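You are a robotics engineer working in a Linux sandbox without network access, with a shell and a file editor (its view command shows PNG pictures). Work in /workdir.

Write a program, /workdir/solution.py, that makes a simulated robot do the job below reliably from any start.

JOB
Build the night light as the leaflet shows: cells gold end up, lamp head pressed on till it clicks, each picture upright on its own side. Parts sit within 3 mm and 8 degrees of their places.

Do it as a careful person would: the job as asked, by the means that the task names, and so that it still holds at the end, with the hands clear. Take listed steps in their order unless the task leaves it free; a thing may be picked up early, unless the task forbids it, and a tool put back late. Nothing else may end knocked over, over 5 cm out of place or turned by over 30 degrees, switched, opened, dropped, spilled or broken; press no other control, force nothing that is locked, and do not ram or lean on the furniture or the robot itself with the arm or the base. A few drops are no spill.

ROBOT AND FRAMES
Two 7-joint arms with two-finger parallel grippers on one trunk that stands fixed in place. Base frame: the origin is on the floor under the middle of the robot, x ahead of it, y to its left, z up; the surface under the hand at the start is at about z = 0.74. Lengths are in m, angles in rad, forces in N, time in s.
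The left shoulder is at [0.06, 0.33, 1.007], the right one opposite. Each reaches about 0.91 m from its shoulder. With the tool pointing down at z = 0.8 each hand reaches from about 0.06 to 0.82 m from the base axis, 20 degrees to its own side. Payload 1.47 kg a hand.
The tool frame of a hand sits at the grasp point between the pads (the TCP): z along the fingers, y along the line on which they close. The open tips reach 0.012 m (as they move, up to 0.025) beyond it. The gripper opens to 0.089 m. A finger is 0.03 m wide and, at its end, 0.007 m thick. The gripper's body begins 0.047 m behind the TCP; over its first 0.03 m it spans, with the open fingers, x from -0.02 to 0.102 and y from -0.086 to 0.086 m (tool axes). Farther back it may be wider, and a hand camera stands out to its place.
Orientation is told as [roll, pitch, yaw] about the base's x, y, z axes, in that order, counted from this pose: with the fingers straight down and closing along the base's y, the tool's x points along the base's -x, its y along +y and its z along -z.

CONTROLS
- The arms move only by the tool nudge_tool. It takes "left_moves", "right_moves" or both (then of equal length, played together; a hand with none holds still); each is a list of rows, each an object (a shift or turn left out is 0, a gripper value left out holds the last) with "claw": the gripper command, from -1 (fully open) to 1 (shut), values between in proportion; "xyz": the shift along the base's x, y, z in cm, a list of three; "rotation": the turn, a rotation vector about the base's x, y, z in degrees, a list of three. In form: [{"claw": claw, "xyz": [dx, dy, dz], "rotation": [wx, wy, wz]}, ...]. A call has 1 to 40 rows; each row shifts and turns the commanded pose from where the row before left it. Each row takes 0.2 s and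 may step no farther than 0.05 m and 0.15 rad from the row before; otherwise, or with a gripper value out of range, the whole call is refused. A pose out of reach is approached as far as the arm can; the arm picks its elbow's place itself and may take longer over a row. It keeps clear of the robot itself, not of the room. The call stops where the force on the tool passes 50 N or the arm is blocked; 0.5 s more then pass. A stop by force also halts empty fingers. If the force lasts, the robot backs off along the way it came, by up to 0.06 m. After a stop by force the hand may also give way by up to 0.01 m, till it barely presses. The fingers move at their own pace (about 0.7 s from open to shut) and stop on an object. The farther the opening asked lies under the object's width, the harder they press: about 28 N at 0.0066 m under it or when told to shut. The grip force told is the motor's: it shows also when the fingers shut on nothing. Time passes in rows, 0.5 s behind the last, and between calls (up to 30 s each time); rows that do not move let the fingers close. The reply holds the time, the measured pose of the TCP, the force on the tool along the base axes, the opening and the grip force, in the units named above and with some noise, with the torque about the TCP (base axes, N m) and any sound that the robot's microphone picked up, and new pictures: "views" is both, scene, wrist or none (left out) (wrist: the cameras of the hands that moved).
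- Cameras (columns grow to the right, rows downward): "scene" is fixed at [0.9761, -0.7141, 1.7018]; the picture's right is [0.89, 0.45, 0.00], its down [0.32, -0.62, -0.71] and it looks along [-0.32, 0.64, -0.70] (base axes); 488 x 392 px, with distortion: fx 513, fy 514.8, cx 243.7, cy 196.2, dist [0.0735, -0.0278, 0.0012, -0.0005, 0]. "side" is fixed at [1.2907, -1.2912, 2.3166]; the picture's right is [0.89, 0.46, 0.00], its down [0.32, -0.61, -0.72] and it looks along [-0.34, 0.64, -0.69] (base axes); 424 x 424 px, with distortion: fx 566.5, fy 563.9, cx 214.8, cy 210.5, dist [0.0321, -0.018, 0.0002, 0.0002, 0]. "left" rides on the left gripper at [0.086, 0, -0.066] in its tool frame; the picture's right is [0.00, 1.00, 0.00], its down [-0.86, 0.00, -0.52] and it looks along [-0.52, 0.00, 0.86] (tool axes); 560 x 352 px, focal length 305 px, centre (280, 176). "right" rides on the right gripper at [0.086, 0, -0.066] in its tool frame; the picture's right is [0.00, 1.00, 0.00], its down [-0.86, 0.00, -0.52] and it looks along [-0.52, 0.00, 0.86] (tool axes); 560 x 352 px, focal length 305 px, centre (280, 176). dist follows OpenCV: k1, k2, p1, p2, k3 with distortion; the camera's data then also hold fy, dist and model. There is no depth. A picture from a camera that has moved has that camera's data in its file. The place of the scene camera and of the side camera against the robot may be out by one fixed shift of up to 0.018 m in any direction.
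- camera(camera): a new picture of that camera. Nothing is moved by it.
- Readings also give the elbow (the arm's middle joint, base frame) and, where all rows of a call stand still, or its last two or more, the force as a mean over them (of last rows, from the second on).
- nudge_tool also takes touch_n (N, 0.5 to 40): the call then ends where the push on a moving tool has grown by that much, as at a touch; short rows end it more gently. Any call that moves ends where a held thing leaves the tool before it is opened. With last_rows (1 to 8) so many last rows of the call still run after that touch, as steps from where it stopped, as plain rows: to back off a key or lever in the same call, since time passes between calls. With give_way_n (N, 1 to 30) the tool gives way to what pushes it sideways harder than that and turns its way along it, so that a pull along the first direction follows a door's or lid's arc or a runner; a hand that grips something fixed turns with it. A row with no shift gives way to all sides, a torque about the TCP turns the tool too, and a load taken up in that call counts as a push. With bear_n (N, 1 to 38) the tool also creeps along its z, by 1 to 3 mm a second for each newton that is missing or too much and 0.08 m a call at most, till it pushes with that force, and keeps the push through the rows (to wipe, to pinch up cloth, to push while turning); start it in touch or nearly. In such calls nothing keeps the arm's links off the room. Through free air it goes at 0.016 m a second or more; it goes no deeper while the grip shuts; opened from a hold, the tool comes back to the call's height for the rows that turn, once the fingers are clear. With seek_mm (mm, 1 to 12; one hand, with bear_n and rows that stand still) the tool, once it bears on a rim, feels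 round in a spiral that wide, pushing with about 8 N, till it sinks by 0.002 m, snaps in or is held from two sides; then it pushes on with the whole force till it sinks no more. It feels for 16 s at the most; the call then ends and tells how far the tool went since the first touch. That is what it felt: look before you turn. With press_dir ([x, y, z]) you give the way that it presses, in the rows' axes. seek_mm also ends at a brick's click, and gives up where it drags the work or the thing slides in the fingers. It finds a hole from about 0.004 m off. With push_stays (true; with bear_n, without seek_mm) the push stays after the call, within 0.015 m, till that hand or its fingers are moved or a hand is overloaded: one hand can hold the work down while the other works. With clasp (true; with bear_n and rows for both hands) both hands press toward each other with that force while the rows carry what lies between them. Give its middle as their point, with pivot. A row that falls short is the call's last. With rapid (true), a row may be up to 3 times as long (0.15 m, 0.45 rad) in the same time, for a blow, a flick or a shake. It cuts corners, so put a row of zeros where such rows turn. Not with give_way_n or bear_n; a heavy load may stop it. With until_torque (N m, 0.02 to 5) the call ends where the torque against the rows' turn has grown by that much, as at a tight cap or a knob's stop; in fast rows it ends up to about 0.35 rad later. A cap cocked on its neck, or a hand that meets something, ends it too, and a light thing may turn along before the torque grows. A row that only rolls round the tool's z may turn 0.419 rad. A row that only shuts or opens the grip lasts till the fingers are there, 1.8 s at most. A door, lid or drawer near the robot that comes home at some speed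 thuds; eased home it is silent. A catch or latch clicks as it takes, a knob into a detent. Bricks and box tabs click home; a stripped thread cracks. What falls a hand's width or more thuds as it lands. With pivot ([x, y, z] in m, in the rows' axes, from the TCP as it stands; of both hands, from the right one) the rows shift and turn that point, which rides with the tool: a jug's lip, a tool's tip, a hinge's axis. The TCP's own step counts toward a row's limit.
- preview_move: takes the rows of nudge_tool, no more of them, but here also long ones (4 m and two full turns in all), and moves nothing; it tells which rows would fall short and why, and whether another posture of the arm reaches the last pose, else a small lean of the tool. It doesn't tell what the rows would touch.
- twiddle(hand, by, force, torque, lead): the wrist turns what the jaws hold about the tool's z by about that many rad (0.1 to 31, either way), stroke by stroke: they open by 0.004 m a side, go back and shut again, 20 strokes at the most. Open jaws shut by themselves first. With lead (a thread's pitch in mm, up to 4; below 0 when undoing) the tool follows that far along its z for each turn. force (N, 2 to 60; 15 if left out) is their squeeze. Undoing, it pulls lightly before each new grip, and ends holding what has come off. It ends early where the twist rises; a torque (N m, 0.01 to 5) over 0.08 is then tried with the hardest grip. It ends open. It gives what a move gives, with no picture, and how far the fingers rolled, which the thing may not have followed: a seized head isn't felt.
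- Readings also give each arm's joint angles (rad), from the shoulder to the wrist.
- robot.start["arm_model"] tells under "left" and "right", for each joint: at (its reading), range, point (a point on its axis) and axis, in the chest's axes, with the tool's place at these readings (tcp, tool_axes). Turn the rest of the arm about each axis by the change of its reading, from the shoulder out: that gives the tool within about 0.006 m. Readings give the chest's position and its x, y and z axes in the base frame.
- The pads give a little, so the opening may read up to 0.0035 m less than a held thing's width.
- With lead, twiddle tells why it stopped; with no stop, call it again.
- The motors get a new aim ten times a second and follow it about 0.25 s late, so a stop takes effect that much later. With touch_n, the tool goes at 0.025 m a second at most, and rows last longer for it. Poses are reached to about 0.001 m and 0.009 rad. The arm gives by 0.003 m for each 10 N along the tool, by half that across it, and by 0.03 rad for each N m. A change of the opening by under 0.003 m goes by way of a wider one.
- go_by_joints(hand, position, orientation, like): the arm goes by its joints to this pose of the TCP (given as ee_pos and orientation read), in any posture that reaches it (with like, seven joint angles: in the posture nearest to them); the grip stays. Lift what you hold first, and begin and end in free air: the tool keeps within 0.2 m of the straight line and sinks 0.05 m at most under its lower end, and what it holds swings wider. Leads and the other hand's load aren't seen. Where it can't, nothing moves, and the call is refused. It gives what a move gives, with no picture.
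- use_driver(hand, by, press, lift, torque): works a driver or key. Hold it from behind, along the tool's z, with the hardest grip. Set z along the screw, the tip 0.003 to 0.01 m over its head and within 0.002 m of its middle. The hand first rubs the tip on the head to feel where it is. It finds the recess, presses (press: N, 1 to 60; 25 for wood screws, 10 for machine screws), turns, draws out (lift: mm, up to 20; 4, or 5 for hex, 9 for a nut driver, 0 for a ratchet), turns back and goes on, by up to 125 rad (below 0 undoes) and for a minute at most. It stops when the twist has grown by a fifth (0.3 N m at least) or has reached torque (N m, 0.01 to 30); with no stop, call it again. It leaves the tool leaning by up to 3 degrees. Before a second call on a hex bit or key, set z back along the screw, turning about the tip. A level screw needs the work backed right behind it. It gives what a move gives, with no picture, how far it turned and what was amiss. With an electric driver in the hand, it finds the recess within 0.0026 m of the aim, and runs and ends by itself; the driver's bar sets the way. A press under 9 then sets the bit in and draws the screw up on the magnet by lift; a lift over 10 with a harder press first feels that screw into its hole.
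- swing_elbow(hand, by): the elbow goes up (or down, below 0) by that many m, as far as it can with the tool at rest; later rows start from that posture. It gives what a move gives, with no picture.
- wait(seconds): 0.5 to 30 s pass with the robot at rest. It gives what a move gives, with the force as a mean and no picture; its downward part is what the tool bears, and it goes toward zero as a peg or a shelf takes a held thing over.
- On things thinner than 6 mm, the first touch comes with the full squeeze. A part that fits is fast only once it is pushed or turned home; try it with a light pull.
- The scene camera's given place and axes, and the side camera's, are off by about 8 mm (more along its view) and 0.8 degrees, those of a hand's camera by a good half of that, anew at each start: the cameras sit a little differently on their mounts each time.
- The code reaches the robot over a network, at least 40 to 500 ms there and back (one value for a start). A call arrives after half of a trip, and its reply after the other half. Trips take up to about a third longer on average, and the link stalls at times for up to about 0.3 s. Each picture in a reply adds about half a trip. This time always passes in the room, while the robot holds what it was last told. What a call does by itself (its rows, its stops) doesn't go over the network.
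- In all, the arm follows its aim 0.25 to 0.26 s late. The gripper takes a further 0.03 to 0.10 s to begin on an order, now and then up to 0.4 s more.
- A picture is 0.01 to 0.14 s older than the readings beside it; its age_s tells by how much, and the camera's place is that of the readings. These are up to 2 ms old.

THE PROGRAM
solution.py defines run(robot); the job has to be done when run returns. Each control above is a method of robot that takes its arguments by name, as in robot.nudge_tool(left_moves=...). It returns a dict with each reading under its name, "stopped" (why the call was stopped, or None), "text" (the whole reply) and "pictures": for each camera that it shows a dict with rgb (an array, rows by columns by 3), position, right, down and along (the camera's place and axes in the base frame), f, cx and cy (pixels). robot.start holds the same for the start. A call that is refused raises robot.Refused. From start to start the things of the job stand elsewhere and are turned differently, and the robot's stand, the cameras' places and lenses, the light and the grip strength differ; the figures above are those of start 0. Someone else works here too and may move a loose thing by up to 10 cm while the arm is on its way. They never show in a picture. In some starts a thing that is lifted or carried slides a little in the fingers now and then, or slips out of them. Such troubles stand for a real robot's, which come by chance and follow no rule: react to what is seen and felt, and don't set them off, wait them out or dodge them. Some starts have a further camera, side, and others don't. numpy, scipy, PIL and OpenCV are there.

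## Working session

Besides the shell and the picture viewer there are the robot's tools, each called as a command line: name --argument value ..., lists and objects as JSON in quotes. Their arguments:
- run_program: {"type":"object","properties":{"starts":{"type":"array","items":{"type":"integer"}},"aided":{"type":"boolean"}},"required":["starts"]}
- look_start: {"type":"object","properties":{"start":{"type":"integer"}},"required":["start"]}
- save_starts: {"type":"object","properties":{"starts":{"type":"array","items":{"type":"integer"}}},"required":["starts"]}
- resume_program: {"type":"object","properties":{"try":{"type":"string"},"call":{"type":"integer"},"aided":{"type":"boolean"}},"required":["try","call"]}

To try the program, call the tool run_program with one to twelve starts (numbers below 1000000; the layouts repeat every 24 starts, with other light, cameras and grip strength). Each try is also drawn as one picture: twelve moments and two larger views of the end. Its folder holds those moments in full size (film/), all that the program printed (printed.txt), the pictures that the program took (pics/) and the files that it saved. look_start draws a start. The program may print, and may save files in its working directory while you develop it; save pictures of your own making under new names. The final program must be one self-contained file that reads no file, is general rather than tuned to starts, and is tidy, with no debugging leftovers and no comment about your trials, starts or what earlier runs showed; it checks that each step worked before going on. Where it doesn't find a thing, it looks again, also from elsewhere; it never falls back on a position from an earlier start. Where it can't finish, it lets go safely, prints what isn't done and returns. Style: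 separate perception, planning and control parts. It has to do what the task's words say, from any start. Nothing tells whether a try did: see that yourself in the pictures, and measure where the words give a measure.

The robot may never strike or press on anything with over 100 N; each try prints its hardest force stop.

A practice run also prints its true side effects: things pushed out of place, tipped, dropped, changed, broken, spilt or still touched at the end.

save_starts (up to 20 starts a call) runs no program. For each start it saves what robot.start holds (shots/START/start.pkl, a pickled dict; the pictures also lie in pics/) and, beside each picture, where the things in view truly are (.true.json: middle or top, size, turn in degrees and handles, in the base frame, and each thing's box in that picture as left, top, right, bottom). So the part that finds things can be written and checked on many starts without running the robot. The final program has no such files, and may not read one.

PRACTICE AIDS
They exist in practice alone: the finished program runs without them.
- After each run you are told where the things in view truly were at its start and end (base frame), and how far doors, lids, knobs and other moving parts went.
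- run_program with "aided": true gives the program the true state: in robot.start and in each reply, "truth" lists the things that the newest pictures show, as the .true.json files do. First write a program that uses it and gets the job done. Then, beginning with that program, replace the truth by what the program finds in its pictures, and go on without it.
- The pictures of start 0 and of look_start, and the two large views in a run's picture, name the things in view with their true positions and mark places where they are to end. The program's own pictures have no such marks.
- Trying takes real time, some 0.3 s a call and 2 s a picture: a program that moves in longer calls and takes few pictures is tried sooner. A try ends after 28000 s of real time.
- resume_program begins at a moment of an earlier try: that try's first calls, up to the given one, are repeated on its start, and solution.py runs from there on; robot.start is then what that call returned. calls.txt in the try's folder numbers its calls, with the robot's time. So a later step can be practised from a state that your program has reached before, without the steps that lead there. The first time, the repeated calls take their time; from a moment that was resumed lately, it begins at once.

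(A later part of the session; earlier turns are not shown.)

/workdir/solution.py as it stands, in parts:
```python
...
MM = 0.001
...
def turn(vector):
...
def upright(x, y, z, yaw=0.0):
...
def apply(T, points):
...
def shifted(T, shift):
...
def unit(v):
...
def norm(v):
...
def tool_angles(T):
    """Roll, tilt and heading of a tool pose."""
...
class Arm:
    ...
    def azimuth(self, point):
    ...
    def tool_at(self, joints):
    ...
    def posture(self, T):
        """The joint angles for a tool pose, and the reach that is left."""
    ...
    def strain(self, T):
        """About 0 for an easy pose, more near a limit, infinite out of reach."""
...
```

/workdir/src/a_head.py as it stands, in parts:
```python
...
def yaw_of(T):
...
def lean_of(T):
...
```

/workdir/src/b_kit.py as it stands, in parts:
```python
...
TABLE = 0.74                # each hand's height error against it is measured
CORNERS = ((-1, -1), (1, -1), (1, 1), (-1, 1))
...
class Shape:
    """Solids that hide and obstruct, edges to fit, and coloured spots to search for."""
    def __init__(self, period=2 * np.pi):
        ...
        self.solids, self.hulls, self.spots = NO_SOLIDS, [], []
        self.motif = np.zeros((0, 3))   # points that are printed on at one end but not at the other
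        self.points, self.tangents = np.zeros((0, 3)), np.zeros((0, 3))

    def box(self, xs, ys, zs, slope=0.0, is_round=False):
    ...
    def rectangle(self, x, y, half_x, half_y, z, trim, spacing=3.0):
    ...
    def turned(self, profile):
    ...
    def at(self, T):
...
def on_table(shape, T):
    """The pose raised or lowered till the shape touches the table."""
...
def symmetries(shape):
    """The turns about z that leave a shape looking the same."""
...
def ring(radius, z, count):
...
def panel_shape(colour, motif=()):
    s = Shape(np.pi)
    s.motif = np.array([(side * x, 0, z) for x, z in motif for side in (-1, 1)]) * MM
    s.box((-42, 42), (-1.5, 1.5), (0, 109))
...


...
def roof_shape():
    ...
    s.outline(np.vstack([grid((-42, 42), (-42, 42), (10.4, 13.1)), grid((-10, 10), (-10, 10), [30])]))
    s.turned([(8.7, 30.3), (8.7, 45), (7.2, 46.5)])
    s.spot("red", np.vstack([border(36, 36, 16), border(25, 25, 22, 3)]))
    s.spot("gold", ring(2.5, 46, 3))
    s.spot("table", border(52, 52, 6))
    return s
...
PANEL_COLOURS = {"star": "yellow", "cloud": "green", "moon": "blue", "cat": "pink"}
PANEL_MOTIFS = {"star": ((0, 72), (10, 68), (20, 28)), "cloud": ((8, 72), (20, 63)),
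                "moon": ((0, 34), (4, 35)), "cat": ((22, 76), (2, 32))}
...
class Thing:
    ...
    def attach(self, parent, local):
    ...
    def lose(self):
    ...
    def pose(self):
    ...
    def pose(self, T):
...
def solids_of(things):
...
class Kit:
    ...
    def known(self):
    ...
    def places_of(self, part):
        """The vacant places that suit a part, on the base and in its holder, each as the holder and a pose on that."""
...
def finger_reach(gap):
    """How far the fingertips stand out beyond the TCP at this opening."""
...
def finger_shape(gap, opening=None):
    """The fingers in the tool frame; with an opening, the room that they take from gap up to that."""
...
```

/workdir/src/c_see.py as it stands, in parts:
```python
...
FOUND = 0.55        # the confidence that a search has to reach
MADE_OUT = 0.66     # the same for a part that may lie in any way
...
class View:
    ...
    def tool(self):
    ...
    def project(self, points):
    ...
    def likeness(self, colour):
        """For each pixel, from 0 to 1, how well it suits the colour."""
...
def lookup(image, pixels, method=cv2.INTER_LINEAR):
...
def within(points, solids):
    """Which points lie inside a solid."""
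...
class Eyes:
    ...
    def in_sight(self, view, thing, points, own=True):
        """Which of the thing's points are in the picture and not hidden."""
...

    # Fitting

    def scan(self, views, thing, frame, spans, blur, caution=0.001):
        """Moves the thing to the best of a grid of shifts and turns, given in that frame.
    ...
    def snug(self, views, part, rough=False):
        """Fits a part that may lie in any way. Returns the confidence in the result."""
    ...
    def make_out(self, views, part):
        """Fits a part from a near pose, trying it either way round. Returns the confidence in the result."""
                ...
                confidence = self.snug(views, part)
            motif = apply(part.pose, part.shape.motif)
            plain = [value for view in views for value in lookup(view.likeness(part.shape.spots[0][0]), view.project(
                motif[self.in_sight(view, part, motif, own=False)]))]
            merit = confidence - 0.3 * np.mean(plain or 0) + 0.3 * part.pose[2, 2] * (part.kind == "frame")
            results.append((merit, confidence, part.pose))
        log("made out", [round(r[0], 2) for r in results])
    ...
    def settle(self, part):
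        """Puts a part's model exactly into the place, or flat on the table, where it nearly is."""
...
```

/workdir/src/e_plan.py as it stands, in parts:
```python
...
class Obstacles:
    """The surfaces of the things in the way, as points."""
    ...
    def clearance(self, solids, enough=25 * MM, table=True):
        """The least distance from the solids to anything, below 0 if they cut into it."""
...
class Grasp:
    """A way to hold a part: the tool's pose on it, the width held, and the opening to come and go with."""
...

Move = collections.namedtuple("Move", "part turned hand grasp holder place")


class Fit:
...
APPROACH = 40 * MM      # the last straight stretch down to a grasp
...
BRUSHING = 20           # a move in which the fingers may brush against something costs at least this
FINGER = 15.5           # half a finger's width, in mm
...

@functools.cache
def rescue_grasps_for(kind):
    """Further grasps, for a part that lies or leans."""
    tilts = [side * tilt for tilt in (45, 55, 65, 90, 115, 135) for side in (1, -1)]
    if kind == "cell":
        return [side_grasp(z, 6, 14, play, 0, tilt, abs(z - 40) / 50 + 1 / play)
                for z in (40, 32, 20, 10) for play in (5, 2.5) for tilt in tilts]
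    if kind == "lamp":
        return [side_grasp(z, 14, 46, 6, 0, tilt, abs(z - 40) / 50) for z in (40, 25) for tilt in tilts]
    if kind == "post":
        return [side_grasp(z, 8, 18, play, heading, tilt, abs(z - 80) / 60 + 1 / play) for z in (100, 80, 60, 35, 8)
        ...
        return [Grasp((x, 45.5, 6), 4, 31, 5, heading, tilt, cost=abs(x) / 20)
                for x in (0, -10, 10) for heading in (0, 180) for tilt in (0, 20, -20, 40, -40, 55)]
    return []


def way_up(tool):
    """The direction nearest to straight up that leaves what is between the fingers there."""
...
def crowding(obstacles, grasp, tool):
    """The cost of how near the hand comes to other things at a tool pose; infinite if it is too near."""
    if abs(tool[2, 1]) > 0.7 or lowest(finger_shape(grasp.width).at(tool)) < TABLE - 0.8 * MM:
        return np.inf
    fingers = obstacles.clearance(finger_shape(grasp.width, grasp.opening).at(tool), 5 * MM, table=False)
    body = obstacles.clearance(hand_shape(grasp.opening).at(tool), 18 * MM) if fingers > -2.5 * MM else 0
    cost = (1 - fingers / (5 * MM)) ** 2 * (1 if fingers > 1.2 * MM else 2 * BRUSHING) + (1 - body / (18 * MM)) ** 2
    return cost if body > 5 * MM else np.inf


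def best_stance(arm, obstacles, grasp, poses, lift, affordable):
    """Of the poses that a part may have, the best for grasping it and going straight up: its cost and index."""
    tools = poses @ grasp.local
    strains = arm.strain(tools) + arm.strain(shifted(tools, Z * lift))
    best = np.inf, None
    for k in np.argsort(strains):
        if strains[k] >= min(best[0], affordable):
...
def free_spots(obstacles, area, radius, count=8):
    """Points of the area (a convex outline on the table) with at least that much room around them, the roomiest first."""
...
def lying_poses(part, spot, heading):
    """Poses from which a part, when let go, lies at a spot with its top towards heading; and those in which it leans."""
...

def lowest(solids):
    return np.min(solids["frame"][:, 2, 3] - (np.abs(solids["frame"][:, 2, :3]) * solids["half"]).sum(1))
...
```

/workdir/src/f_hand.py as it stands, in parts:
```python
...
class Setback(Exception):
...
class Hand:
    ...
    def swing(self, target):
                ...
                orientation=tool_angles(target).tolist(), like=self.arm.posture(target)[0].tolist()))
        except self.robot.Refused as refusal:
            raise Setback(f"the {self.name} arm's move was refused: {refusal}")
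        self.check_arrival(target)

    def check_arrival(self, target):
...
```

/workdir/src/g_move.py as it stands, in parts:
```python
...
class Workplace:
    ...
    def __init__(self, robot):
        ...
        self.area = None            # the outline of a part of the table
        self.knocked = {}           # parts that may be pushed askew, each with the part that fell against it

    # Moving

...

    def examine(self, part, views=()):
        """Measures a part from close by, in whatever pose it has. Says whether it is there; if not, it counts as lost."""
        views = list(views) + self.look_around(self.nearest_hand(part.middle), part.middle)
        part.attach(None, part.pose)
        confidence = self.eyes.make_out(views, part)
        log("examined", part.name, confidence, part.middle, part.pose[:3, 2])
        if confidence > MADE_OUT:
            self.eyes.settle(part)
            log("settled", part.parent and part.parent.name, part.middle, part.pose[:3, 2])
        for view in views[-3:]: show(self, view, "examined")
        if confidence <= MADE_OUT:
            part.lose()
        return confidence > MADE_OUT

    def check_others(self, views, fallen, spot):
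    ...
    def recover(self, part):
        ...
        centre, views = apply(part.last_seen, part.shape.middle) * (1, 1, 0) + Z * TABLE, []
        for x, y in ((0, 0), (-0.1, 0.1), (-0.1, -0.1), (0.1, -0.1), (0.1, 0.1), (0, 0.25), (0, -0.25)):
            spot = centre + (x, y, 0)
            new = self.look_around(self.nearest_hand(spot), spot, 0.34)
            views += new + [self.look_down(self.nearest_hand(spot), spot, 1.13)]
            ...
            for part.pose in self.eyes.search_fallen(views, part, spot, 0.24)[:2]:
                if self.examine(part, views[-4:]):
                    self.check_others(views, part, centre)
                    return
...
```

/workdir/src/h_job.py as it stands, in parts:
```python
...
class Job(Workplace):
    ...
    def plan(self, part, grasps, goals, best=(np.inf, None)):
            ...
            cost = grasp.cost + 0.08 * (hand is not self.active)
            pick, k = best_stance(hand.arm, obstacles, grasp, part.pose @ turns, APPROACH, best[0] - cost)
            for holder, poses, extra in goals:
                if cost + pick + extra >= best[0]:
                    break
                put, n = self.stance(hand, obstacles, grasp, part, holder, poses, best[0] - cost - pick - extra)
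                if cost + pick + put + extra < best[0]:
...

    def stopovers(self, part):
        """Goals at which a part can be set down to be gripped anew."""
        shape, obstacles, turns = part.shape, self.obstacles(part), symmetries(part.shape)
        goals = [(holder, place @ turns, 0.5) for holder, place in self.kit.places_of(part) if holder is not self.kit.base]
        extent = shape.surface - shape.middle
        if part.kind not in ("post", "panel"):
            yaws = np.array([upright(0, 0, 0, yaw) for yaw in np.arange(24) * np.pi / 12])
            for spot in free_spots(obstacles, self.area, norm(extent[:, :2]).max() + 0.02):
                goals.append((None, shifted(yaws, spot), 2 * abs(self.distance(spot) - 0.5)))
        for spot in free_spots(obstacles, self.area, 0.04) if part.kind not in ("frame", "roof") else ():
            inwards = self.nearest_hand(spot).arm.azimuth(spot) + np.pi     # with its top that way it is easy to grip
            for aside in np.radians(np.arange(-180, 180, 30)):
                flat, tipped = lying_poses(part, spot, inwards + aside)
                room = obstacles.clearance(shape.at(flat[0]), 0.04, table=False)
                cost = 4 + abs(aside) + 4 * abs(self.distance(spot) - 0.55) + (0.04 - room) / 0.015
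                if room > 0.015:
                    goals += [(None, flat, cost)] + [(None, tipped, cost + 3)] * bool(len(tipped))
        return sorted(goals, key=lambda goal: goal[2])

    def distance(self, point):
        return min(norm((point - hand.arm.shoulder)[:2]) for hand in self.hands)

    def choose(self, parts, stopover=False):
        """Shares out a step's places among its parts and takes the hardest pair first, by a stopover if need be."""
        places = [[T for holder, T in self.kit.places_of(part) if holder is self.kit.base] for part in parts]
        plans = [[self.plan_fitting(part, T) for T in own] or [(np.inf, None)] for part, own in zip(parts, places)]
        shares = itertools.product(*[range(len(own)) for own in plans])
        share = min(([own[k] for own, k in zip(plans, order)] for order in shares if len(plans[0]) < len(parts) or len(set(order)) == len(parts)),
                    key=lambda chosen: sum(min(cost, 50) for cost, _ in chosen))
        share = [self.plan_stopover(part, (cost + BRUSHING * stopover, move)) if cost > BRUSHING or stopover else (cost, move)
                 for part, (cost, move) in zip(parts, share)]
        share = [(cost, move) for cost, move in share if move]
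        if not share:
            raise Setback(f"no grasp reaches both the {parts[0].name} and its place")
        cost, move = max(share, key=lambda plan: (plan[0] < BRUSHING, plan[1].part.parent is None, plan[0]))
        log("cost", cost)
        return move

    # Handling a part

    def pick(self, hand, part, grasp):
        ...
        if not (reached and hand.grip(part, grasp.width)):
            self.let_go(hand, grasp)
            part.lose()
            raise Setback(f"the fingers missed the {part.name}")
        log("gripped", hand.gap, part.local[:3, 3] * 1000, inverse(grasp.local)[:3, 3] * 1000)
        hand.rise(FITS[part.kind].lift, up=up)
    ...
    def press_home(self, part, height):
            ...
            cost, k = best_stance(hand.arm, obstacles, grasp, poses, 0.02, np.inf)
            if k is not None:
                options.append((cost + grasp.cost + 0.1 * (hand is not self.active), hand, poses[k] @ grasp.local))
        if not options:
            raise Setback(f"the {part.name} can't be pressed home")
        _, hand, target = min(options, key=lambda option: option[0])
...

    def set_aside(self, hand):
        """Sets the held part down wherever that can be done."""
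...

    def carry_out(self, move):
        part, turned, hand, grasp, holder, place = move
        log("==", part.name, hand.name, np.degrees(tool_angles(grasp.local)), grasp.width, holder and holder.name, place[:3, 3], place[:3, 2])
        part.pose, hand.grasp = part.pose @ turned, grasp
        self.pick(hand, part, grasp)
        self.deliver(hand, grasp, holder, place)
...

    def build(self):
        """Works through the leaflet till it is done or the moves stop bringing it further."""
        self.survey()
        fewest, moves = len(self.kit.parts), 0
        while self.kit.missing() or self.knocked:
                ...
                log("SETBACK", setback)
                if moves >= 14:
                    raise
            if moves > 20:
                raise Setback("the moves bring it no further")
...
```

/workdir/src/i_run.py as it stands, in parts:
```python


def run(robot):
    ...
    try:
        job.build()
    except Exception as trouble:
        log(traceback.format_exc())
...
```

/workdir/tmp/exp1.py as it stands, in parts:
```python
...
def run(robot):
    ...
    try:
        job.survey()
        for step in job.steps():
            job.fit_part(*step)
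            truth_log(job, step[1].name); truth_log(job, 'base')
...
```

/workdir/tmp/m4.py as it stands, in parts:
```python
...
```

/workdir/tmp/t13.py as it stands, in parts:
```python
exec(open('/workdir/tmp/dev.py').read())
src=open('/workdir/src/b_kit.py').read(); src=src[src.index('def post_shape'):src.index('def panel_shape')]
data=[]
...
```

View /workdir/tmp/m.png

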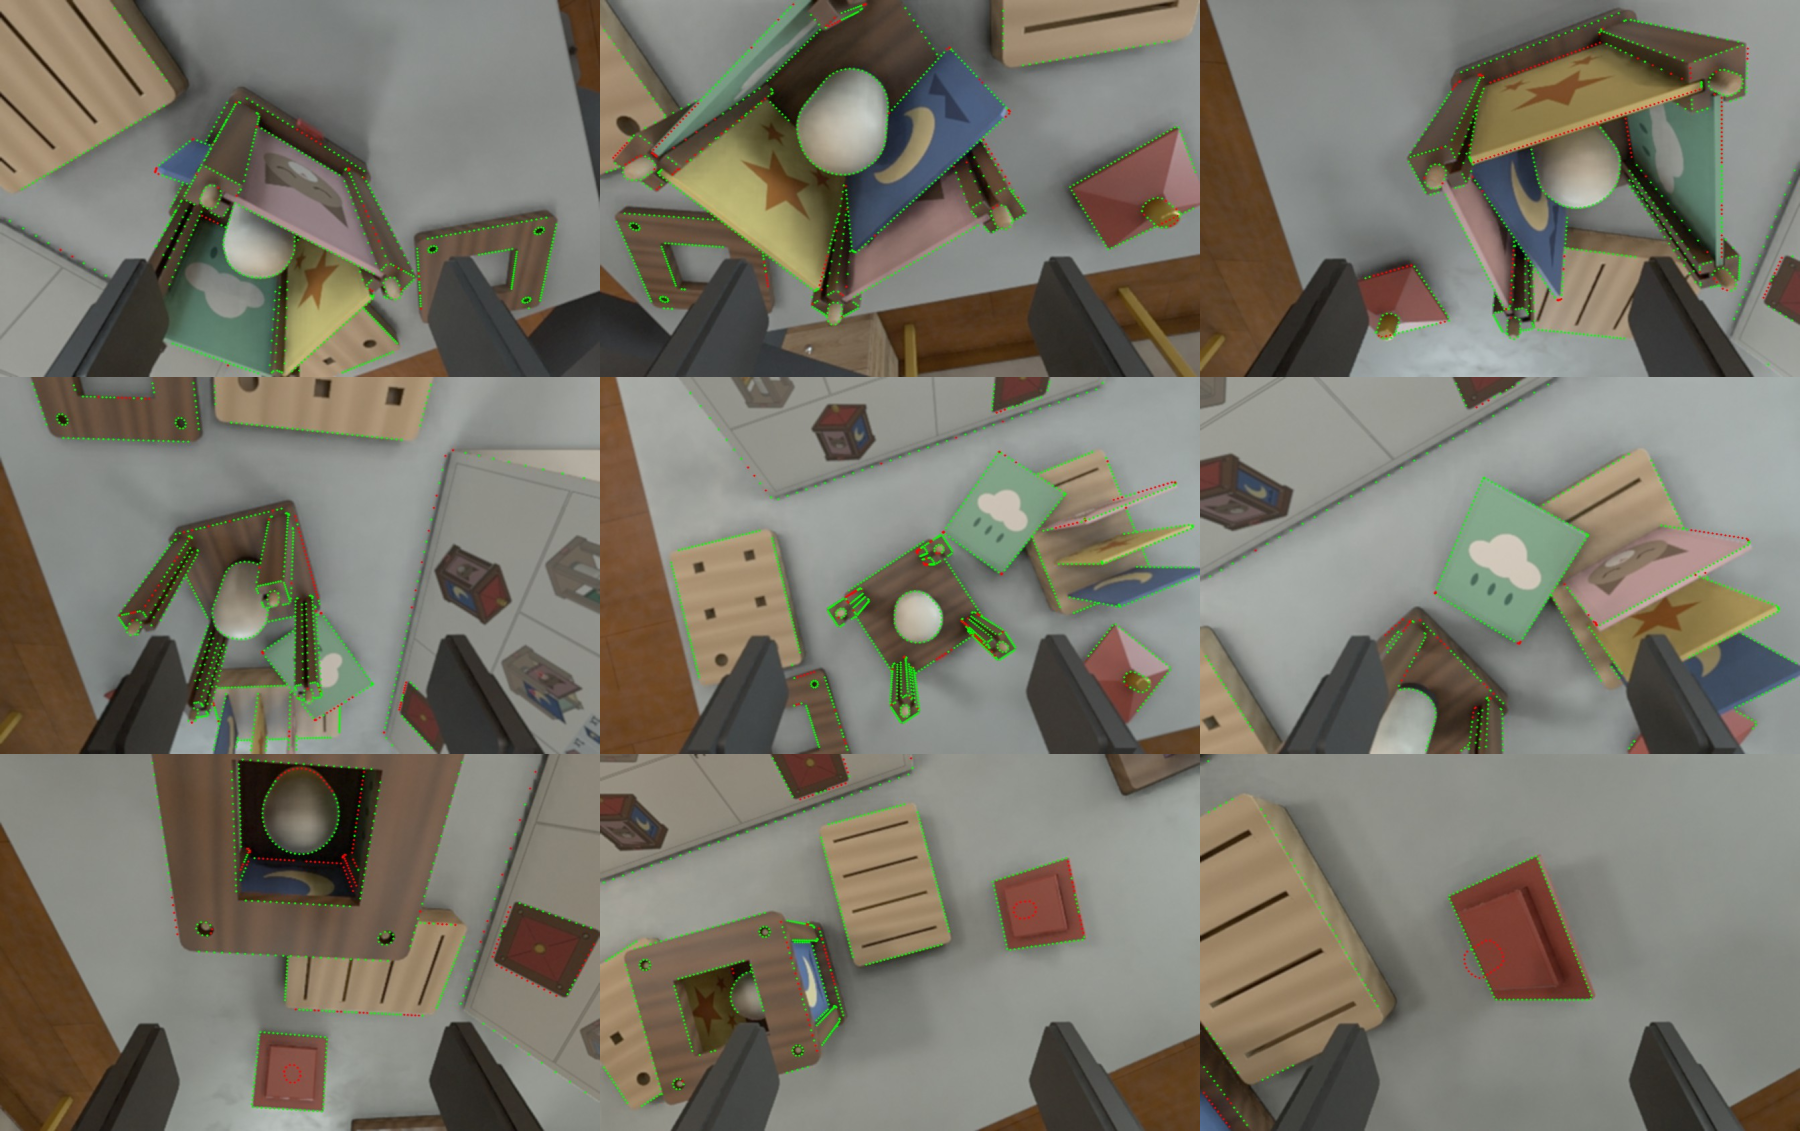

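```bash
cd /workdir; rm -rf src_v3; cp -r src src_v3
python3 - <<'E'
import re
def sub(f,a,b,n=1):
    s=open(f).read(); assert s.count(a)>=1,(f,a); open(f,'w').write(s.replace(a,b,n))
K='src/b_kit.py'; C='src/c_see.py'; P='src/e_plan.py'; H='src/f_hand.py'; G='src/g_move.py'; J='src/h_job.py'
# roof and motif
sub(K,"""self.motif = np.zeros((0, 3))   # points that are printed on at one end but not at the other""",
"""self.motif = np.zeros((0, 3))   # points of another colour, which tell one end from the other""")
sub(K,"""s.motif = np.array([(side * x, 0, z) for x, z in motif for side in (-1, 1)]) * MM""",
"""s.motif = np.array([(a * x, b * 1.5, z) for x, z in motif for a, b in CORNERS]).reshape(-1, 3) * MM""")
sub(K,"""    s.turned([(8.7, 30.3), (8.7, 45), (7.2, 46.5)])
""","""    s.turned([(8.7, 30.3), (8.7, 45), (7.2, 46.5)])
    s.rectangle(0, 0, 29, 29, 0, 4)
    s.motif = ring(4, 47, 6) * MM
""")
sub(C,"""            motif = apply(part.pose, part.shape.motif)
            plain = [value for view in views for value in lookup(view.likeness(part.shape.spots[0][0]), view.project(
                motif[self.in_sight(view, part, motif, own=False)]))]
            merit = confidence - 0.3 * np.mean(plain or 0) + 0.3 * part.pose[2, 2] * (part.kind == "frame")
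""","""            merit = confidence - 0.3 * self.plainness(views, part) + 0.3 * part.pose[2, 2] * (part.kind == "frame")
""")
sub(C,"""    # Fitting

""","""    def plainness(self, views, thing):
        \"\"\"How much of the thing's main colour the views show where its motif should be.\"\"\"
        motif, values = apply(thing.pose, thing.shape.motif), []
        for view in views:
            pixels = view.project(motif[self.in_sight(view, thing, motif)])
            values += list(lookup(view.likeness(thing.shape.spots[0][0]), pixels))
        return np.mean(values or 0)

    # Fitting

""")
# examine
sub(G,'''    def examine(self, part, views=()):
        """Measures a part from close by, in whatever pose it has. Says whether it is there; if not, it counts as lost."""
        views = list(views) + self.look_around(self.nearest_hand(part.middle), part.middle)
        part.attach(None, part.pose)
        confidence = self.eyes.make_out(views, part)
        log("examined", part.name, confidence, part.middle, part.pose[:3, 2])
        if confidence > MADE_OUT:
            self.eyes.settle(part)
            log("settled", part.parent and part.parent.name, part.middle, part.pose[:3, 2])
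        for view in views[-3:]: show(self, view, "examined")
        if confidence <= MADE_OUT:
            part.lose()
        return confidence > MADE_OUT
''','''    def examine(self, part, views=(), fallen=False, enough=MADE_OUT):
        """Measures a part from close by and says whether it is there; if not, it counts as lost."""
        views = list(views) + self.look_around(self.nearest_hand(part.middle), part.middle)
        part.attach(None, part.pose)
        confidence = self.eyes.make_out(views, part) if fallen else self.eyes.snug(views, part, rough=True)
        log("examined", part.name, confidence, part.middle, part.pose[:3, 2])
        self.eyes.settle(part)
        log("settled", part.parent and part.parent.name, part.middle, part.pose[:3, 2])
        for view in views[-3:]: show(self, view, "examined")
        if confidence < (FOUND if part.parent else enough):
            part.lose()
        return part.pose is not None
''')
sub(G,'''        for x, y in ((0, 0), (-0.1, 0.1), (-0.1, -0.1), (0.1, -0.1), (0.1, 0.1), (0, 0.25), (0, -0.25)):
            spot = centre + (x, y, 0)
''','''        shifts = (0, 0), (-0.1, 0.1), (-0.1, -0.1), (0.1, -0.1), (0.1, 0.1), (0, 0.25), (0, -0.25)
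        for (x, y), enough in zip(shifts, np.linspace(MADE_OUT, FOUND, len(shifts))):
            spot = centre + (x, y, 0)
''')
sub(G,"if self.examine(part, views[-4:]):\n                    self.check_others","if self.examine(part, views[-4:], True, enough):\n                    self.check_others")
sub(G,'''        self.knocked = {}           # parts that may be pushed askew, each with the part that fell against it
''','''        self.knocked = {}           # parts that may be pushed askew, each with the part that fell against it
        self.missed = []            # tool poses at which the fingers did not get hold of a part
''')
# planning
sub(P,'''Move = collections.namedtuple("Move", "part turned hand grasp holder place")
''','''Move = collections.namedtuple("Move", "part turned hand grasp holder place")
Drag = collections.namedtuple("Drag", "part hand start shift")
''')
sub(P,'''                for x in (0, -10, 10) for heading in (0, 180) for tilt in (0, 20, -20, 40, -40, 55)]
    return []
''','''                for x in (0, -10, 10) for heading in (0, 180) for tilt in (0, 20, -20, 40, -40, 55)]
    return [Grasp((20 * side, 0, 12), 8, 84, 3, 0, side * tilt) for tilt in range(30, 160, 15) for side in (1, -1)]
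''')
sub(P,'''    if abs(tool[2, 1]) > 0.7 or lowest(finger_shape(grasp.width).at(tool)) < TABLE - 0.8 * MM:
        return np.inf
    fingers = obstacles.clearance(finger_shape(grasp.width, grasp.opening).at(tool), 5 * MM, table=False)
    body = obstacles.clearance(hand_shape(grasp.opening).at(tool), 18 * MM) if fingers > -2.5 * MM else 0
    cost = (1 - fingers / (5 * MM)) ** 2 * (1 if fingers > 1.2 * MM else 2 * BRUSHING) + (1 - body / (18 * MM)) ** 2
    return cost if body > 5 * MM else np.inf
''','''    if abs(tool[2, 1]) > 0.7 or lowest(finger_shape(grasp.width).at(tool)) < TABLE - 0.8 * MM:
        return np.inf
    fingers, body = 5 * MM, 18 * MM
    for height in (0, APPROACH / 3, APPROACH * 2 / 3):
        T = shifted(tool, way_up(tool) * height)
        fingers = obstacles.clearance(finger_shape(grasp.width, grasp.opening).at(T), fingers, table=False)
        body = obstacles.clearance(hand_shape(grasp.opening).at(T), body) if fingers > -2.5 * MM else 0
        if body < 5 * MM:
            return np.inf
    brushes = fingers < 1.2 * MM
    if brushes and obstacles.clearance(jaws_shape(grasp.opening).at(tool), MM, table=False) < 0:
        return np.inf
    return (1 - fingers / (5 * MM)) ** 2 * (2 * BRUSHING if brushes else 1) + (1 - body / (18 * MM)) ** 2
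''')
sub(K,'''@functools.cache
def hand_shape(gap):''','''@functools.cache
def jaws_shape(gap):
    """The room between the fingers, in the tool frame."""
    s, tip = Shape(), finger_reach(gap) / MM
    s.box((-15.5, 15.5), (-gap / 2 / MM, gap / 2 / MM), (tip - 48, tip))
    return s


@functools.cache
def hand_shape(gap):''')
sub(P,'''def lowest(solids):''','''def drag_shifts(part, others, area, remoteness):
    """Level shifts along which a part runs into nothing and gains room or comes into easy reach, best first."""
    surface, solids = apply(part.pose, part.shape.surface), solids_of(others)
    around = cKDTree(Obstacles(others).points[:, :2])

    def merit(shift):
        inside = cv2.pointPolygonTest(area, tuple((part.middle + shift)[:2]), True)
        room = around.query((surface + shift)[:, :2])[0].min()
        return min(room, inside, 0.04) - 0.25 * remoteness(part.middle + shift) - 0.05 * norm(shift)

    def buried(shift):
        return within(surface + shift, solids).sum()

    shifts = sorted((shift for length in (30, 60, 90) for shift in ring(length, 0, 24) * MM), key=merit, reverse=True)
    return [shift for shift in shifts if merit(shift) > merit(0 * Z) + 5 * MM
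            and max(buried(shift * share) for share in np.arange(1, 10) / 9) <= buried(0) + 3]


def lowest(solids):''')
# hand
sub(H,'''        except self.robot.Refused as refusal:
            raise Setback(f"the {self.name} arm's move was refused: {refusal}")
        self.check_arrival(target)
''','''        except self.robot.Refused:
            postures = np.linspace(self.arm.posture(self.tool)[0], self.arm.posture(target)[0], 10)
            for T in [self.arm.tool_at(joints) for joints in postures[1:-1]] + [target]:
                self.move(T)
        self.check_arrival(target)
''')
# job
sub(J,'''            pick, k = best_stance(hand.arm, obstacles, grasp, part.pose @ turns, APPROACH, best[0] - cost)
''','''            pick, k = best_stance(hand.arm, obstacles, grasp, part.pose @ turns, APPROACH, best[0] - cost)
            if k is not None:
                pick *= 1 + sum(norm(part.pose @ turns[k] @ grasp.local - tool)[:3].max() < 0.4 and
                                norm((part.pose @ turns[k] @ grasp.local - tool)[:3, 3]) < 0.02 for tool in self.missed)
''')
s=open(J).read()
a=s.index('            if k is not None:\n                pick *= 1'); b=s.index('            for holder, poses, extra in goals:')
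s=s[:a]+'''            if k is not None:
                point = (part.pose @ turns[k] @ grasp.local)[:3, 3]
                pick *= 1 + sum(norm(point - other) < 0.02 for other in self.missed)
'''+s[b:]
a=s.index('    def stopovers(self, part):'); b=s.index('    # Handling a part')
s=s[:a]+'''    def stopovers(self, part):
        """Goals at which a part can be set down to be gripped anew."""
        shape, obstacles, turns = part.shape, self.obstacles(part), symmetries(part.shape)
        goals = [(holder, place @ turns, 0.5) for holder, place in self.kit.places_of(part) if holder is not self.kit.base]
        if part.kind not in ("post", "panel"):
            yaws = np.array([upright(0, 0, 0, yaw) for yaw in np.arange(24) * np.pi / 12])
            for spot in free_spots(obstacles, self.area, norm(shape.surface[:, :2]).max() + 0.02):
                goals.append((None, shifted(yaws, spot), 2 * self.remoteness(spot)))
                if part.kind == "roof":     # let go at this slant, it drops on its foot
                    slanted = on_table(shape, pose(spot, turn(Y * np.radians(55))) @ pose(-shape.middle))
                    goals.append((None, pose(spot) @ yaws @ pose(-spot) @ slanted, 3 + 2 * self.remoteness(spot)))
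        for spot in free_spots(obstacles, self.area, 0.04) if part.kind not in ("frame", "roof") else ():
            inwards = self.nearest_hand(spot).arm.azimuth(spot) + np.pi     # with its top that way it is easy to grip
            for aside in np.radians(np.arange(-180, 180, 30)):
                flat, tipped = lying_poses(part, spot, inwards + aside)
                room = obstacles.clearance(shape.at(flat[0]), 0.04, table=False)
                cost = 4 + abs(aside) + 4 * self.remoteness(spot) + (0.04 - room) / 0.015
                if room > 0.015:
                    goals += [(None, flat, cost)] + [(None, tipped, cost + 3)] * bool(len(tipped))
        return sorted(goals, key=lambda goal: goal[2])

    def remoteness(self, point):
        """How far a point is from where the nearer arm works best."""
        return abs(min(norm((point - hand.arm.shoulder)[:2]) for hand in self.hands) - 0.53)

    def plan_drag(self, part):
        """A stroke with which shut fingers draw a lying part into the open, or None."""
        obstacles, surface = self.obstacles(part), apply(part.pose, part.shape.surface)
        if part.parent or np.ptp(surface[:, 2]) > 75 * MM:
            return None
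        others = [thing for thing in self.kit.known() if thing is not part]
        headings = np.array([upright(0, 0, 0, yaw) for yaw in np.arange(12) * np.pi / 6])
        for shift in drag_shifts(part, others, self.area, self.remoteness)[:12]:
            for lead, tilt, hand in itertools.product((0.015, 0, 0.03), (0, 20, 40), self.hands):
                under = surface[norm((surface - part.middle - lead * unit(shift))[:, :2]) < 8 * MM]
                if len(under):
                    grasp = Grasp((0, 0, FINGER * np.sin(np.radians(tilt))), 0, 0, 0, 0, tilt)
                    poses = shifted(headings, np.r_[under[:, :2].mean(0), under[:, 2].max()])
                    cost, k = best_stance(hand.arm, obstacles, grasp, poses, APPROACH, np.inf)
                    stroke = [shifted(poses[k or 0] @ grasp.local, shift * share) for share in np.arange(1, 7) / 6]
                    if cost + max(hand.arm.strain(T) + crowding(obstacles, grasp, T) for T in stroke) < 5:
                        return Drag(part, hand, poses[k] @ grasp.local, shift)
        return None

    def plan_detour(self, part, best):
        """For a part that can't well be fitted from where it is: a stopover, or else a drag, or else best."""
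        best = self.plan_stopover(part, best)
        drag = self.plan_drag(part) if best[0] > BRUSHING else None
        return (BRUSHING, drag) if drag else best

    def share_out(self, parts):
        """A plan for each part of a step, with the step's places shared out so that all are easy to reach."""
        plans = [[self.plan_fitting(part, T) for holder, T in self.kit.places_of(part) if holder is self.kit.base]
                 or [(np.inf, None)] for part in parts]
        orders = list(itertools.permutations(range(min(map(len, plans))), len(parts))) or [[0] * len(parts)]
        shares = ([own[k] for own, k in zip(plans, order)] for order in orders)
        return min(shares, key=lambda share: sum(min(cost, 50) for cost, _ in share))

    def choose(self, parts, stopover=False):
        """The next move with the parts of a step: the hardest of those that go well, and fallen parts first."""
        plans = [self.plan_detour(part, (cost + BRUSHING * stopover, move)) if cost > BRUSHING or stopover else (cost, move)
                 for part, (cost, move) in zip(parts, self.share_out(parts))]
        plans = [(cost, move) for cost, move in plans if move]
        if not plans:
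            raise Setback(f"no grasp reaches both the {parts[0].name} and its place")
        cost, move = max(plans, key=lambda plan: (plan[0] < BRUSHING, plan[1].part.parent is None, plan[0]))
        log("cost", cost)
        return move

'''+s[b:]
s=s.replace('''            self.let_go(hand, grasp)
            part.lose()
            raise Setback(f"the fingers missed''','''            self.let_go(hand, grasp)
            self.missed.append(target[:3, 3])
            part.lose()
            raise Setback(f"the fingers missed''')
s=s.replace('''    def set_aside(self, hand):''','''    def drag(self, part, hand, start, shift):
        """Presses lightly on a part with shut fingers and draws it along."""
        log("== drag", part.name, hand.name, np.degrees(tool_angles(start)), start[:3, 3], shift)
        hand.set_opening(0)
        self.go(hand, shifted(start, Z * 0.025))
        hand.rise(-0.03, 1.5 * MM, touch_n=3)
        count = int(norm(shift) / (2.5 * MM))
        hand.send([{"xyz": (shift * 100 / count).tolist()}] * count, bear_n=5, press_dir=[0, 0, -1])
        hand.rise(0.03)
        part.pose = shifted(part.pose, shift)
        part.lose()

    def set_aside(self, hand):''')
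s=s.replace('''    def carry_out(self, move):
        part, turned''','''    def carry_out(self, move):
        if isinstance(move, Drag):
            self.drag(*move)
            return
        part, turned''')
s=s.replace('''    def build(self):
        """Works through the leaflet till it is done or the moves stop bringing it further."""
        self.survey()
''','''    def build(self):
        """Works through the leaflet till it is done or the moves stop bringing it further."""
''').replace("if moves >= 14:","if moves >= 22:").replace("if moves > 20:","if moves > 28:")
open(J,'w').write(s)
sub('src/i_run.py',"        job.build()\n","        job.survey()\n        job.build()\n")
sub(G,"# tool poses at which the fingers did not get hold of a part","# points at which the fingers did not get hold of a part")
E
cat > tmp/resume.py <<'E'

# ---- resume from a saved job state (development) ----
def _seq(p):
    f = open(p, 'rb'); R = []
    while True:
        try: R.append(pickle.load(f))
        except EOFError: return R
def run(robot):
    import glob
    t = robot.start['t']
    for d in RESUME:
        R = _seq(f'/workdir/runs/{d}/replies.pkl'); JS = _seq(f'/workdir/runs/{d}/jobs.seq')
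        hit = [J for J in JS if abs(R[J['call']][2].get('t', -9) - t) < 3 and norm(np.array(R[J['call']][2]['left_ee_pos']) - robot.start['left_ee_pos']) + norm(np.array(R[J['call']][2]['right_ee_pos']) - robot.start['right_ee_pos']) < 0.004]
        if hit: J = hit[0]; break
    log('resumed', d, J['call'], t)
    now = robot.start; spy = Spy(robot); spy.start = R[0][2]; spy.last = now
    job = Job(spy); T = job.kit.things
    for th, (name, local, p, seen) in zip(T, J['things']):
        th.attach(None if p is None else T[p], local); th.name = name; th.last_seen = seen
        if name.endswith(' panel'): k = name.split()[0]; th.shape = panel_shape(PANEL_COLOURS[k], PANEL_MOTIFS[k]); job.kit.panels[k] = th
    job.area = J['area']
    for h, e, b in zip(job.hands, J['cams'], J['bias']):
        h.camera.error, h.camera.calibrated, h.bias = e, True, b
        h.note({k: v for k, v in now.items() if k != 'pictures'})
        if h.name == J['active']: job.active = h
    job.survey = lambda: None
    _Job = Job
    globals()['Job'] = lambda robot: job
    _run(spy)
    if NOTED: print('; '.join(NOTED)[:400])
RESUME = ['016_start120', '016_start121', '016_start123', '016_start124', '016_start127', '016_start128']
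E
./build.sh tmp/harness.py tmp/resume.py; for s in 120 121 123 124 128; do echo $s; grep -n "STEP call\|^DROP\|^SETBACK\|^==" runs/016_start$s/log.txt | grep -A3 "DROP" | cut -c1-110; done; grep -n -B3 -A3 "refused" runs/016_start121/log.txt | cut -c1-220 | head -30
```

```text
2304 solution.py
120
161:DROP lamp 4 7 [ 0.558  -0.0486  0.8571]
164:SETBACK the lamp slipped out of the fingers
165:STEP call 86
220:STEP call 101
--
614:DROP moon panel 2 18 [ 0.687  -0.0702  0.9551]
617:SETBACK the moon panel slipped out of the fingers
618:STEP call 304
729:STEP call 339
121
436:DROP cat panel 5 9 [ 0.5751 -0.0096  0.9409]
439:SETBACK the cat panel slipped out of the fingers
440:STEP call 217
492:STEP call 233
--
828:DROP roof 7 11 [ 0.5648 -0.032   0.9438]
831:SETBACK the roof slipped out of the fingers
832:STEP call 393
891:STEP call 408
123
358:DROP cloud panel 6 8 [0.6574 0.0594 0.9422]
361:SETBACK the cloud panel slipped out of the fingers
362:STEP call 178
407:STEP call 189
--
663:DROP roof 2 12 [ 0.737  -0.1569  0.9422]
666:SETBACK the roof slipped out of the fingers
667:STEP call 319
716:STEP call 330
124
396:DROP cloud panel 4 8 [0.6298 0.0503 0.9362]
399:SETBACK the cloud panel slipped out of the fingers
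400:STEP call 205
454:STEP call 216
--
1301:DROP roof 0 14 [ 0.6156 -0.2555  0.9436]
1304:SETBACK the roof slipped out of the fingers
1305:STEP call 561
1353:STEP call 576
128
233:DROP post 9 12 [0.6396 0.0701 0.9315]
236:SETBACK the post slipped out of the fingers
237:STEP call 117
299:STEP call 132
--
441:DROP cloud panel 4 9 [ 0.7257 -0.0168  0.9621]
444:SETBACK the cloud panel slipped out of the fingers
445:STEP call 205
491:STEP call 216
599-in hand [ 0.3616 -0.3267 -0.4075] [-0.0564 -0.0267 -0.0956] 1
600-   shown 69 held
601-      #284 l 7r [  0.   0. 240.]   -> [ 417.6  -34.8 1029.3] F [-0.3  0.7 -0.9] g 0.0836  t 677.7 
602:SETBACK the left arm's move was refused: it found no way there; nothing moved
603-STEP call 284
604-      #285 l 0r [0 0 0]  go_by_joints e[-0.1  0.3  0.3] q[ 0.78  0.43  0.01  2.07 -0.01  0.64  0.  ] -> [420.4 -37.8 779.5] F [ 0.2 -0.7  0.1] g 0.0836  t 680.5 
605-      #286 l 1r [0. 0. 0.]  {'views': 'wrist'} -> [420.3 -37.7 779.1] F [ 0.1 -0.2 -0.4] g 0.0836  t 681.5 
```

```bash
cd /workdir; sed -n '204,208p' runs/016_start128/calls.txt | cut -c1-160; head -3 runs/016_start128/calls.txt | cut -c1-200; grep "#20[45] " runs/016_start128/log.txt | cut -c1-160
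cat > tmp/t25.py <<'E'
"""choose on a saved job state: t25.py RUN:CALL"""
exec(open('/workdir/tmp/pl.py').read().split("if __name__")[0])
for a in sys.argv[1:]:
    d,c=a.split(':'); J=[J for J in seq(f'/workdir/runs/{d}/jobs.seq') if J['call']==int(c)][0]
    job=load_job(d,J); t0=time.time()
    for part in job.kit.parts:
        if part.parent is None and part.pose is not None and (lean_of(part.pose)>0.2):
            print(d,part.name,part.middle,part.pose[:3,2])
            c,m=job.plan_stopover(part,(np.inf,None)); print('  stop',c,desc(m),'%.0fs'%(time.time()-t0))
            dr=job.plan_drag(part); print('  drag',dr and (dr.hand.name,np.degrees(tool_angles(dr.start)),dr.start[:3,3],dr.shift),'%.0fs'%(time.time()-t0))
E
grep "STEP call" runs/016_start123/log.txt | tail -4;  python3 tmp/t25.py 016_start128:216 016_start124:216 016_start120:339
```

```text
204 429.2 s nudge_tool
205 430.0 s nudge_tool
206 433.8 s go_by_joints
207 435.1 s nudge_tool
208 435.9 s nudge_tool
1 1.1 s nudge_tool
2 1.9 s nudge_tool
3 5.0 s go_by_joints
      #204 r 1r [0 0 0] (1)  -> [ 633.9   21.4 1009.9] F [ 0.2 -0.1 -0.1] g 0  t 429.2 
      #205 r 1r [0. 0. 0.]  {'views': 'wrist'} -> [ 633.9   21.4 1009.9] F [-0.3 -0.2 -0.1] g 0  t 430 
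STEP call 348
STEP call 348
STEP call 348
    save_job(job, 'step'); log('STEP call', job.robot.n); return _advance(job)
016_start128 cloud panel [ 0.744 -0.042  0.764] [ 0.956 -0.046  0.289]
  stop inf None 5s
  drag None 7s
016_start124 cloud panel [ 0.68  -0.031  0.809] [ 0.846 -0.533 -0.006]
  stop inf None 6s
  drag None 6s
016_start120 moon panel [ 0.591 -0.018  0.801] [-0.98   0.201 -0.001]
  stop 97.28265195641274 right grasp [-180.  -70.  180.] at [-45.   0.   3.] w0.003 tool [-15. -19. 173.] -> None [ 0.564 -0.087  0.775] [-0.914 -0.405  0.   ] 4s
  drag None 4s
```

```bash
cd /workdir; cat > tmp/t26.py <<'E'
exec(open('/workdir/tmp/pl.py').read().split("if __name__")[0])
d,c=sys.argv[1].split(':'); J=[J for J in seq(f'/workdir/runs/{d}/jobs.seq') if J['call']==int(c)][0]
job=load_job(d,J); part=[p for p in job.kit.parts if p.parent is None and p.pose is not None and lean_of(p.pose)>0.2][0]
others=[t for t in job.kit.known() if t is not part]
print(drag_shifts(part,others,job.area,job.remoteness))
surface, solids = apply(part.pose, part.shape.surface), solids_of(others); around = cKDTree(Obstacles(others).points[:, :2])
print('buried0',within(surface,solids).sum(), job.area)
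for L in (30,60,90):
  for sh in ring(L,0,12)*MM:
    print(sh, 'room %.3f'%around.query((surface + sh)[:, :2])[0].min(), 'in %.3f'%cv2.pointPolygonTest(job.area, tuple((part.middle + sh)[:2]), True), 'rem %.3f'%job.remoteness(part.middle+sh), [within(surface+sh*s,solids).sum() for s in (.2,.4,.6,.8,1)])
for t in job.kit.loose: print(t.name,t.pose[:3,3],np.degrees(yaw_of(t.pose)))
E
python3 tmp/t26.py 016_start128:216; python3 tmp/m4.py 3 runs/016_start124/o04[4-6]_examined.jpg runs/016_start124/o09[7-9]_examined.jpg
```

```text
[]
buried0 0 [[ 0.938 -0.064]
 [ 0.63   0.191]
 [ 0.509  0.262]
 [ 0.501  0.254]
 [ 0.395  0.149]
 [ 0.31   0.03 ]
 [ 0.444 -0.135]
 [ 0.445 -0.137]
 [ 0.613 -0.299]
 [ 0.621 -0.3  ]
 [ 0.647 -0.304]
 [ 0.693 -0.309]
 [ 0.697 -0.31 ]]
[0.03 0.   0.  ] room 0.000 in 0.087 rem 0.240 [np.int64(18), np.int64(39), np.int64(81), np.int64(120), np.int64(154)]
[0.026 0.015 0.   ] room 0.000 in 0.078 rem 0.242 [np.int64(7), np.int64(15), np.int64(24), np.int64(29), np.int64(40)]
[0.015 0.026 0.   ] room 0.000 in 0.077 rem 0.236 [np.int64(0), np.int64(0), np.int64(0), np.int64(0), np.int64(0)]
[0.   0.03 0.  ] room 0.000 in 0.083 rem 0.224 [np.int64(0), np.int64(0), np.int64(0), np.int64(0), np.int64(0)]
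[-0.015  0.026  0.   ] room 0.000 in 0.096 rem 0.209 [np.int64(0), np.int64(0), np.int64(0), np.int64(0), np.int64(4)]
[-0.026  0.015  0.   ] room 0.000 in 0.112 rem 0.194 [np.int64(0), np.int64(0), np.int64(0), np.int64(16), np.int64(44)]
[-0.03  0.    0.  ] room 0.000 in 0.126 rem 0.185 [np.int64(0), np.int64(0), np.int64(0), np.int64(7), np.int64(33)]
[-0.026 -0.015  0.   ] room 0.000 in 0.135 rem 0.182 [np.int64(0), np.int64(2), np.int64(3), np.int64(10), np.int64(10)]
[-0.015 -0.026  0.   ] room 0.000 in 0.136 rem 0.188 [np.int64(1), np.int64(11), np.int64(20), np.int64(26), np.int64(37)]
[-0.   -0.03  0.  ] room 0.000 in 0.130 rem 0.201 [np.int64(14), np.int64(44), np.int64(82), np.int64(140), np.int64(200)]
[ 0.015 -0.026  0.   ] room 0.000 in 0.117 rem 0.216 [np.int64(23), np.int64(70), np.int64(140), np.int64(218), np.int64(303)]
[ 0.026 -0.015  0.   ] room 0.000 in 0.101 rem 0.231 [np.int64(24), np.int64(67), np.int64(133), np.int64(201), np.int64(265)]
[0.06 0.   0.  ] room 0.000 in 0.068 rem 0.268 [np.int64(39), np.int64(120), np.int64(189), np.int64(244), np.int64(291)]
[0.052 0.03  0.   ] room 0.000 in 0.050 rem 0.272 [np.int64(15), np.int64(29), np.int64(48), np.int64(58), np.int64(55)]
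[0.03  0.052 0.   ] room 0.000 in 0.047 rem 0.253 [np.int64(0), np.int64(0), np.int64(0), np.int64(0), np.int64(2)]
[0.   0.06 0.  ] room 0.001 in 0.060 rem 0.222 [np.int64(0), np.int64(0), np.int64(0), np.int64(0), np.int64(0)]
[-0.03   0.052  0.   ] room 0.000 in 0.086 rem 0.198 [np.int64(0), np.int64(0), np.int64(14), np.int64(53), np.int64(108)]
[-0.052  0.03   0.   ] room 0.000 in 0.117 rem 0.177 [np.int64(0), np.int64(16), np.int64(88), np.int64(214), np.int64(336)]
[-0.06  0.    0.  ] room 0.000 in 0.145 rem 0.157 [np.int64(0), np.int64(7), np.int64(73), np.int64(194), np.int64(345)]
[-0.052 -0.03   0.   ] room 0.000 in 0.163 rem 0.153 [np.int64(2), np.int64(10), np.int64(11), np.int64(36), np.int64(86)]
[-0.03  -0.052  0.   ] room 0.000 in 0.139 rem 0.165 [np.int64(11), np.int64(26), np.int64(38), np.int64(59), np.int64(74)]
[-0.   -0.06  0.  ] room 0.000 in 0.112 rem 0.191 [np.int64(44), np.int64(140), np.int64(273), np.int64(401), np.int64(517)]
[ 0.03  -0.052  0.   ] room 0.000 in 0.096 rem 0.222 [np.int64(70), np.int64(218), np.int64(393), np.int64(583), np.int64(760)]
[ 0.052 -0.03   0.   ] room 0.000 in 0.096 rem 0.250 [np.int64(67), np.int64(201), np.int64(331), np.int64(477), np.int64(595)]
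[0.09 0.   0.  ] room 0.000 in 0.049 rem 0.296 [np.int64(81), np.int64(189), np.int64(272), np.int64(304), np.int64(239)]
[0.078 0.045 0.   ] room 0.000 in 0.022 rem 0.299 [np.int64(24), np.int64(48), np.int64(57), np.int64(63), np.int64(120)]
[0.045 0.078 0.   ] room 0.000 in 0.018 rem 0.256 [np.int64(0), np.int64(0), np.int64(0), np.int64(48), np.int64(137)]
[0.   0.09 0.  ] room 0.000 in 0.037 rem 0.210 [np.int64(0), np.int64(0), np.int64(0), np.int64(0), np.int64(37)]
[-0.045  0.078  0.   ] room 0.000 in 0.075 rem 0.174 [np.int64(0), np.int64(14), np.int64(81), np.int64(138), np.int64(127)]
[-0.078  0.045  0.   ] room 0.000 in 0.122 rem 0.159 [np.int64(0), np.int64(88), np.int64(280), np.int64(390), np.int64(420)]
[-0.09  0.    0.  ] room 0.000 in 0.164 rem 0.130 [np.int64(0), np.int64(73), np.int64(268), np.int64(475), np.int64(583)]
[-0.078 -0.045  0.   ] room 0.000 in 0.178 rem 0.123 [np.int64(3), np.int64(11), np.int64(57), np.int64(159), np.int64(227)]
[-0.045 -0.078  0.   ] room 0.000 in 0.132 rem 0.143 [np.int64(20), np.int64(38), np.int64(71), np.int64(86), np.int64(121)]
[-0.   -0.09  0.  ] room 0.000 in 0.091 rem 0.182 [np.int64(82), np.int64(273), np.int64(454), np.int64(628), np.int64(779)]
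[ 0.045 -0.078  0.   ] room 0.000 in 0.067 rem 0.229 [np.int64(140), np.int64(393), np.int64(680), np.int64(881), np.int64(980)]
[ 0.078 -0.045  0.   ] room 0.000 in 0.067 rem 0.270 [np.int64(133), np.int64(331), np.int64(539), np.int64(673), np.int64(709)]
base [ 0.599 -0.016  0.74 ] -25.588256331055593
post holder [0.494 0.163 0.74 ] -45.15703832205731
panel holder [ 0.773 -0.131  0.74 ] 143.03174451787575
top frame [0.396 0.035 0.74 ] 48.60885680964009
roof [ 0.66  -0.263  0.74 ] 82.81759961672252
lamp [ 0.599 -0.016  0.77 ] 154.4117436689444
leaflet [0.784 0.063 0.74 ] -39.694608648529616
```

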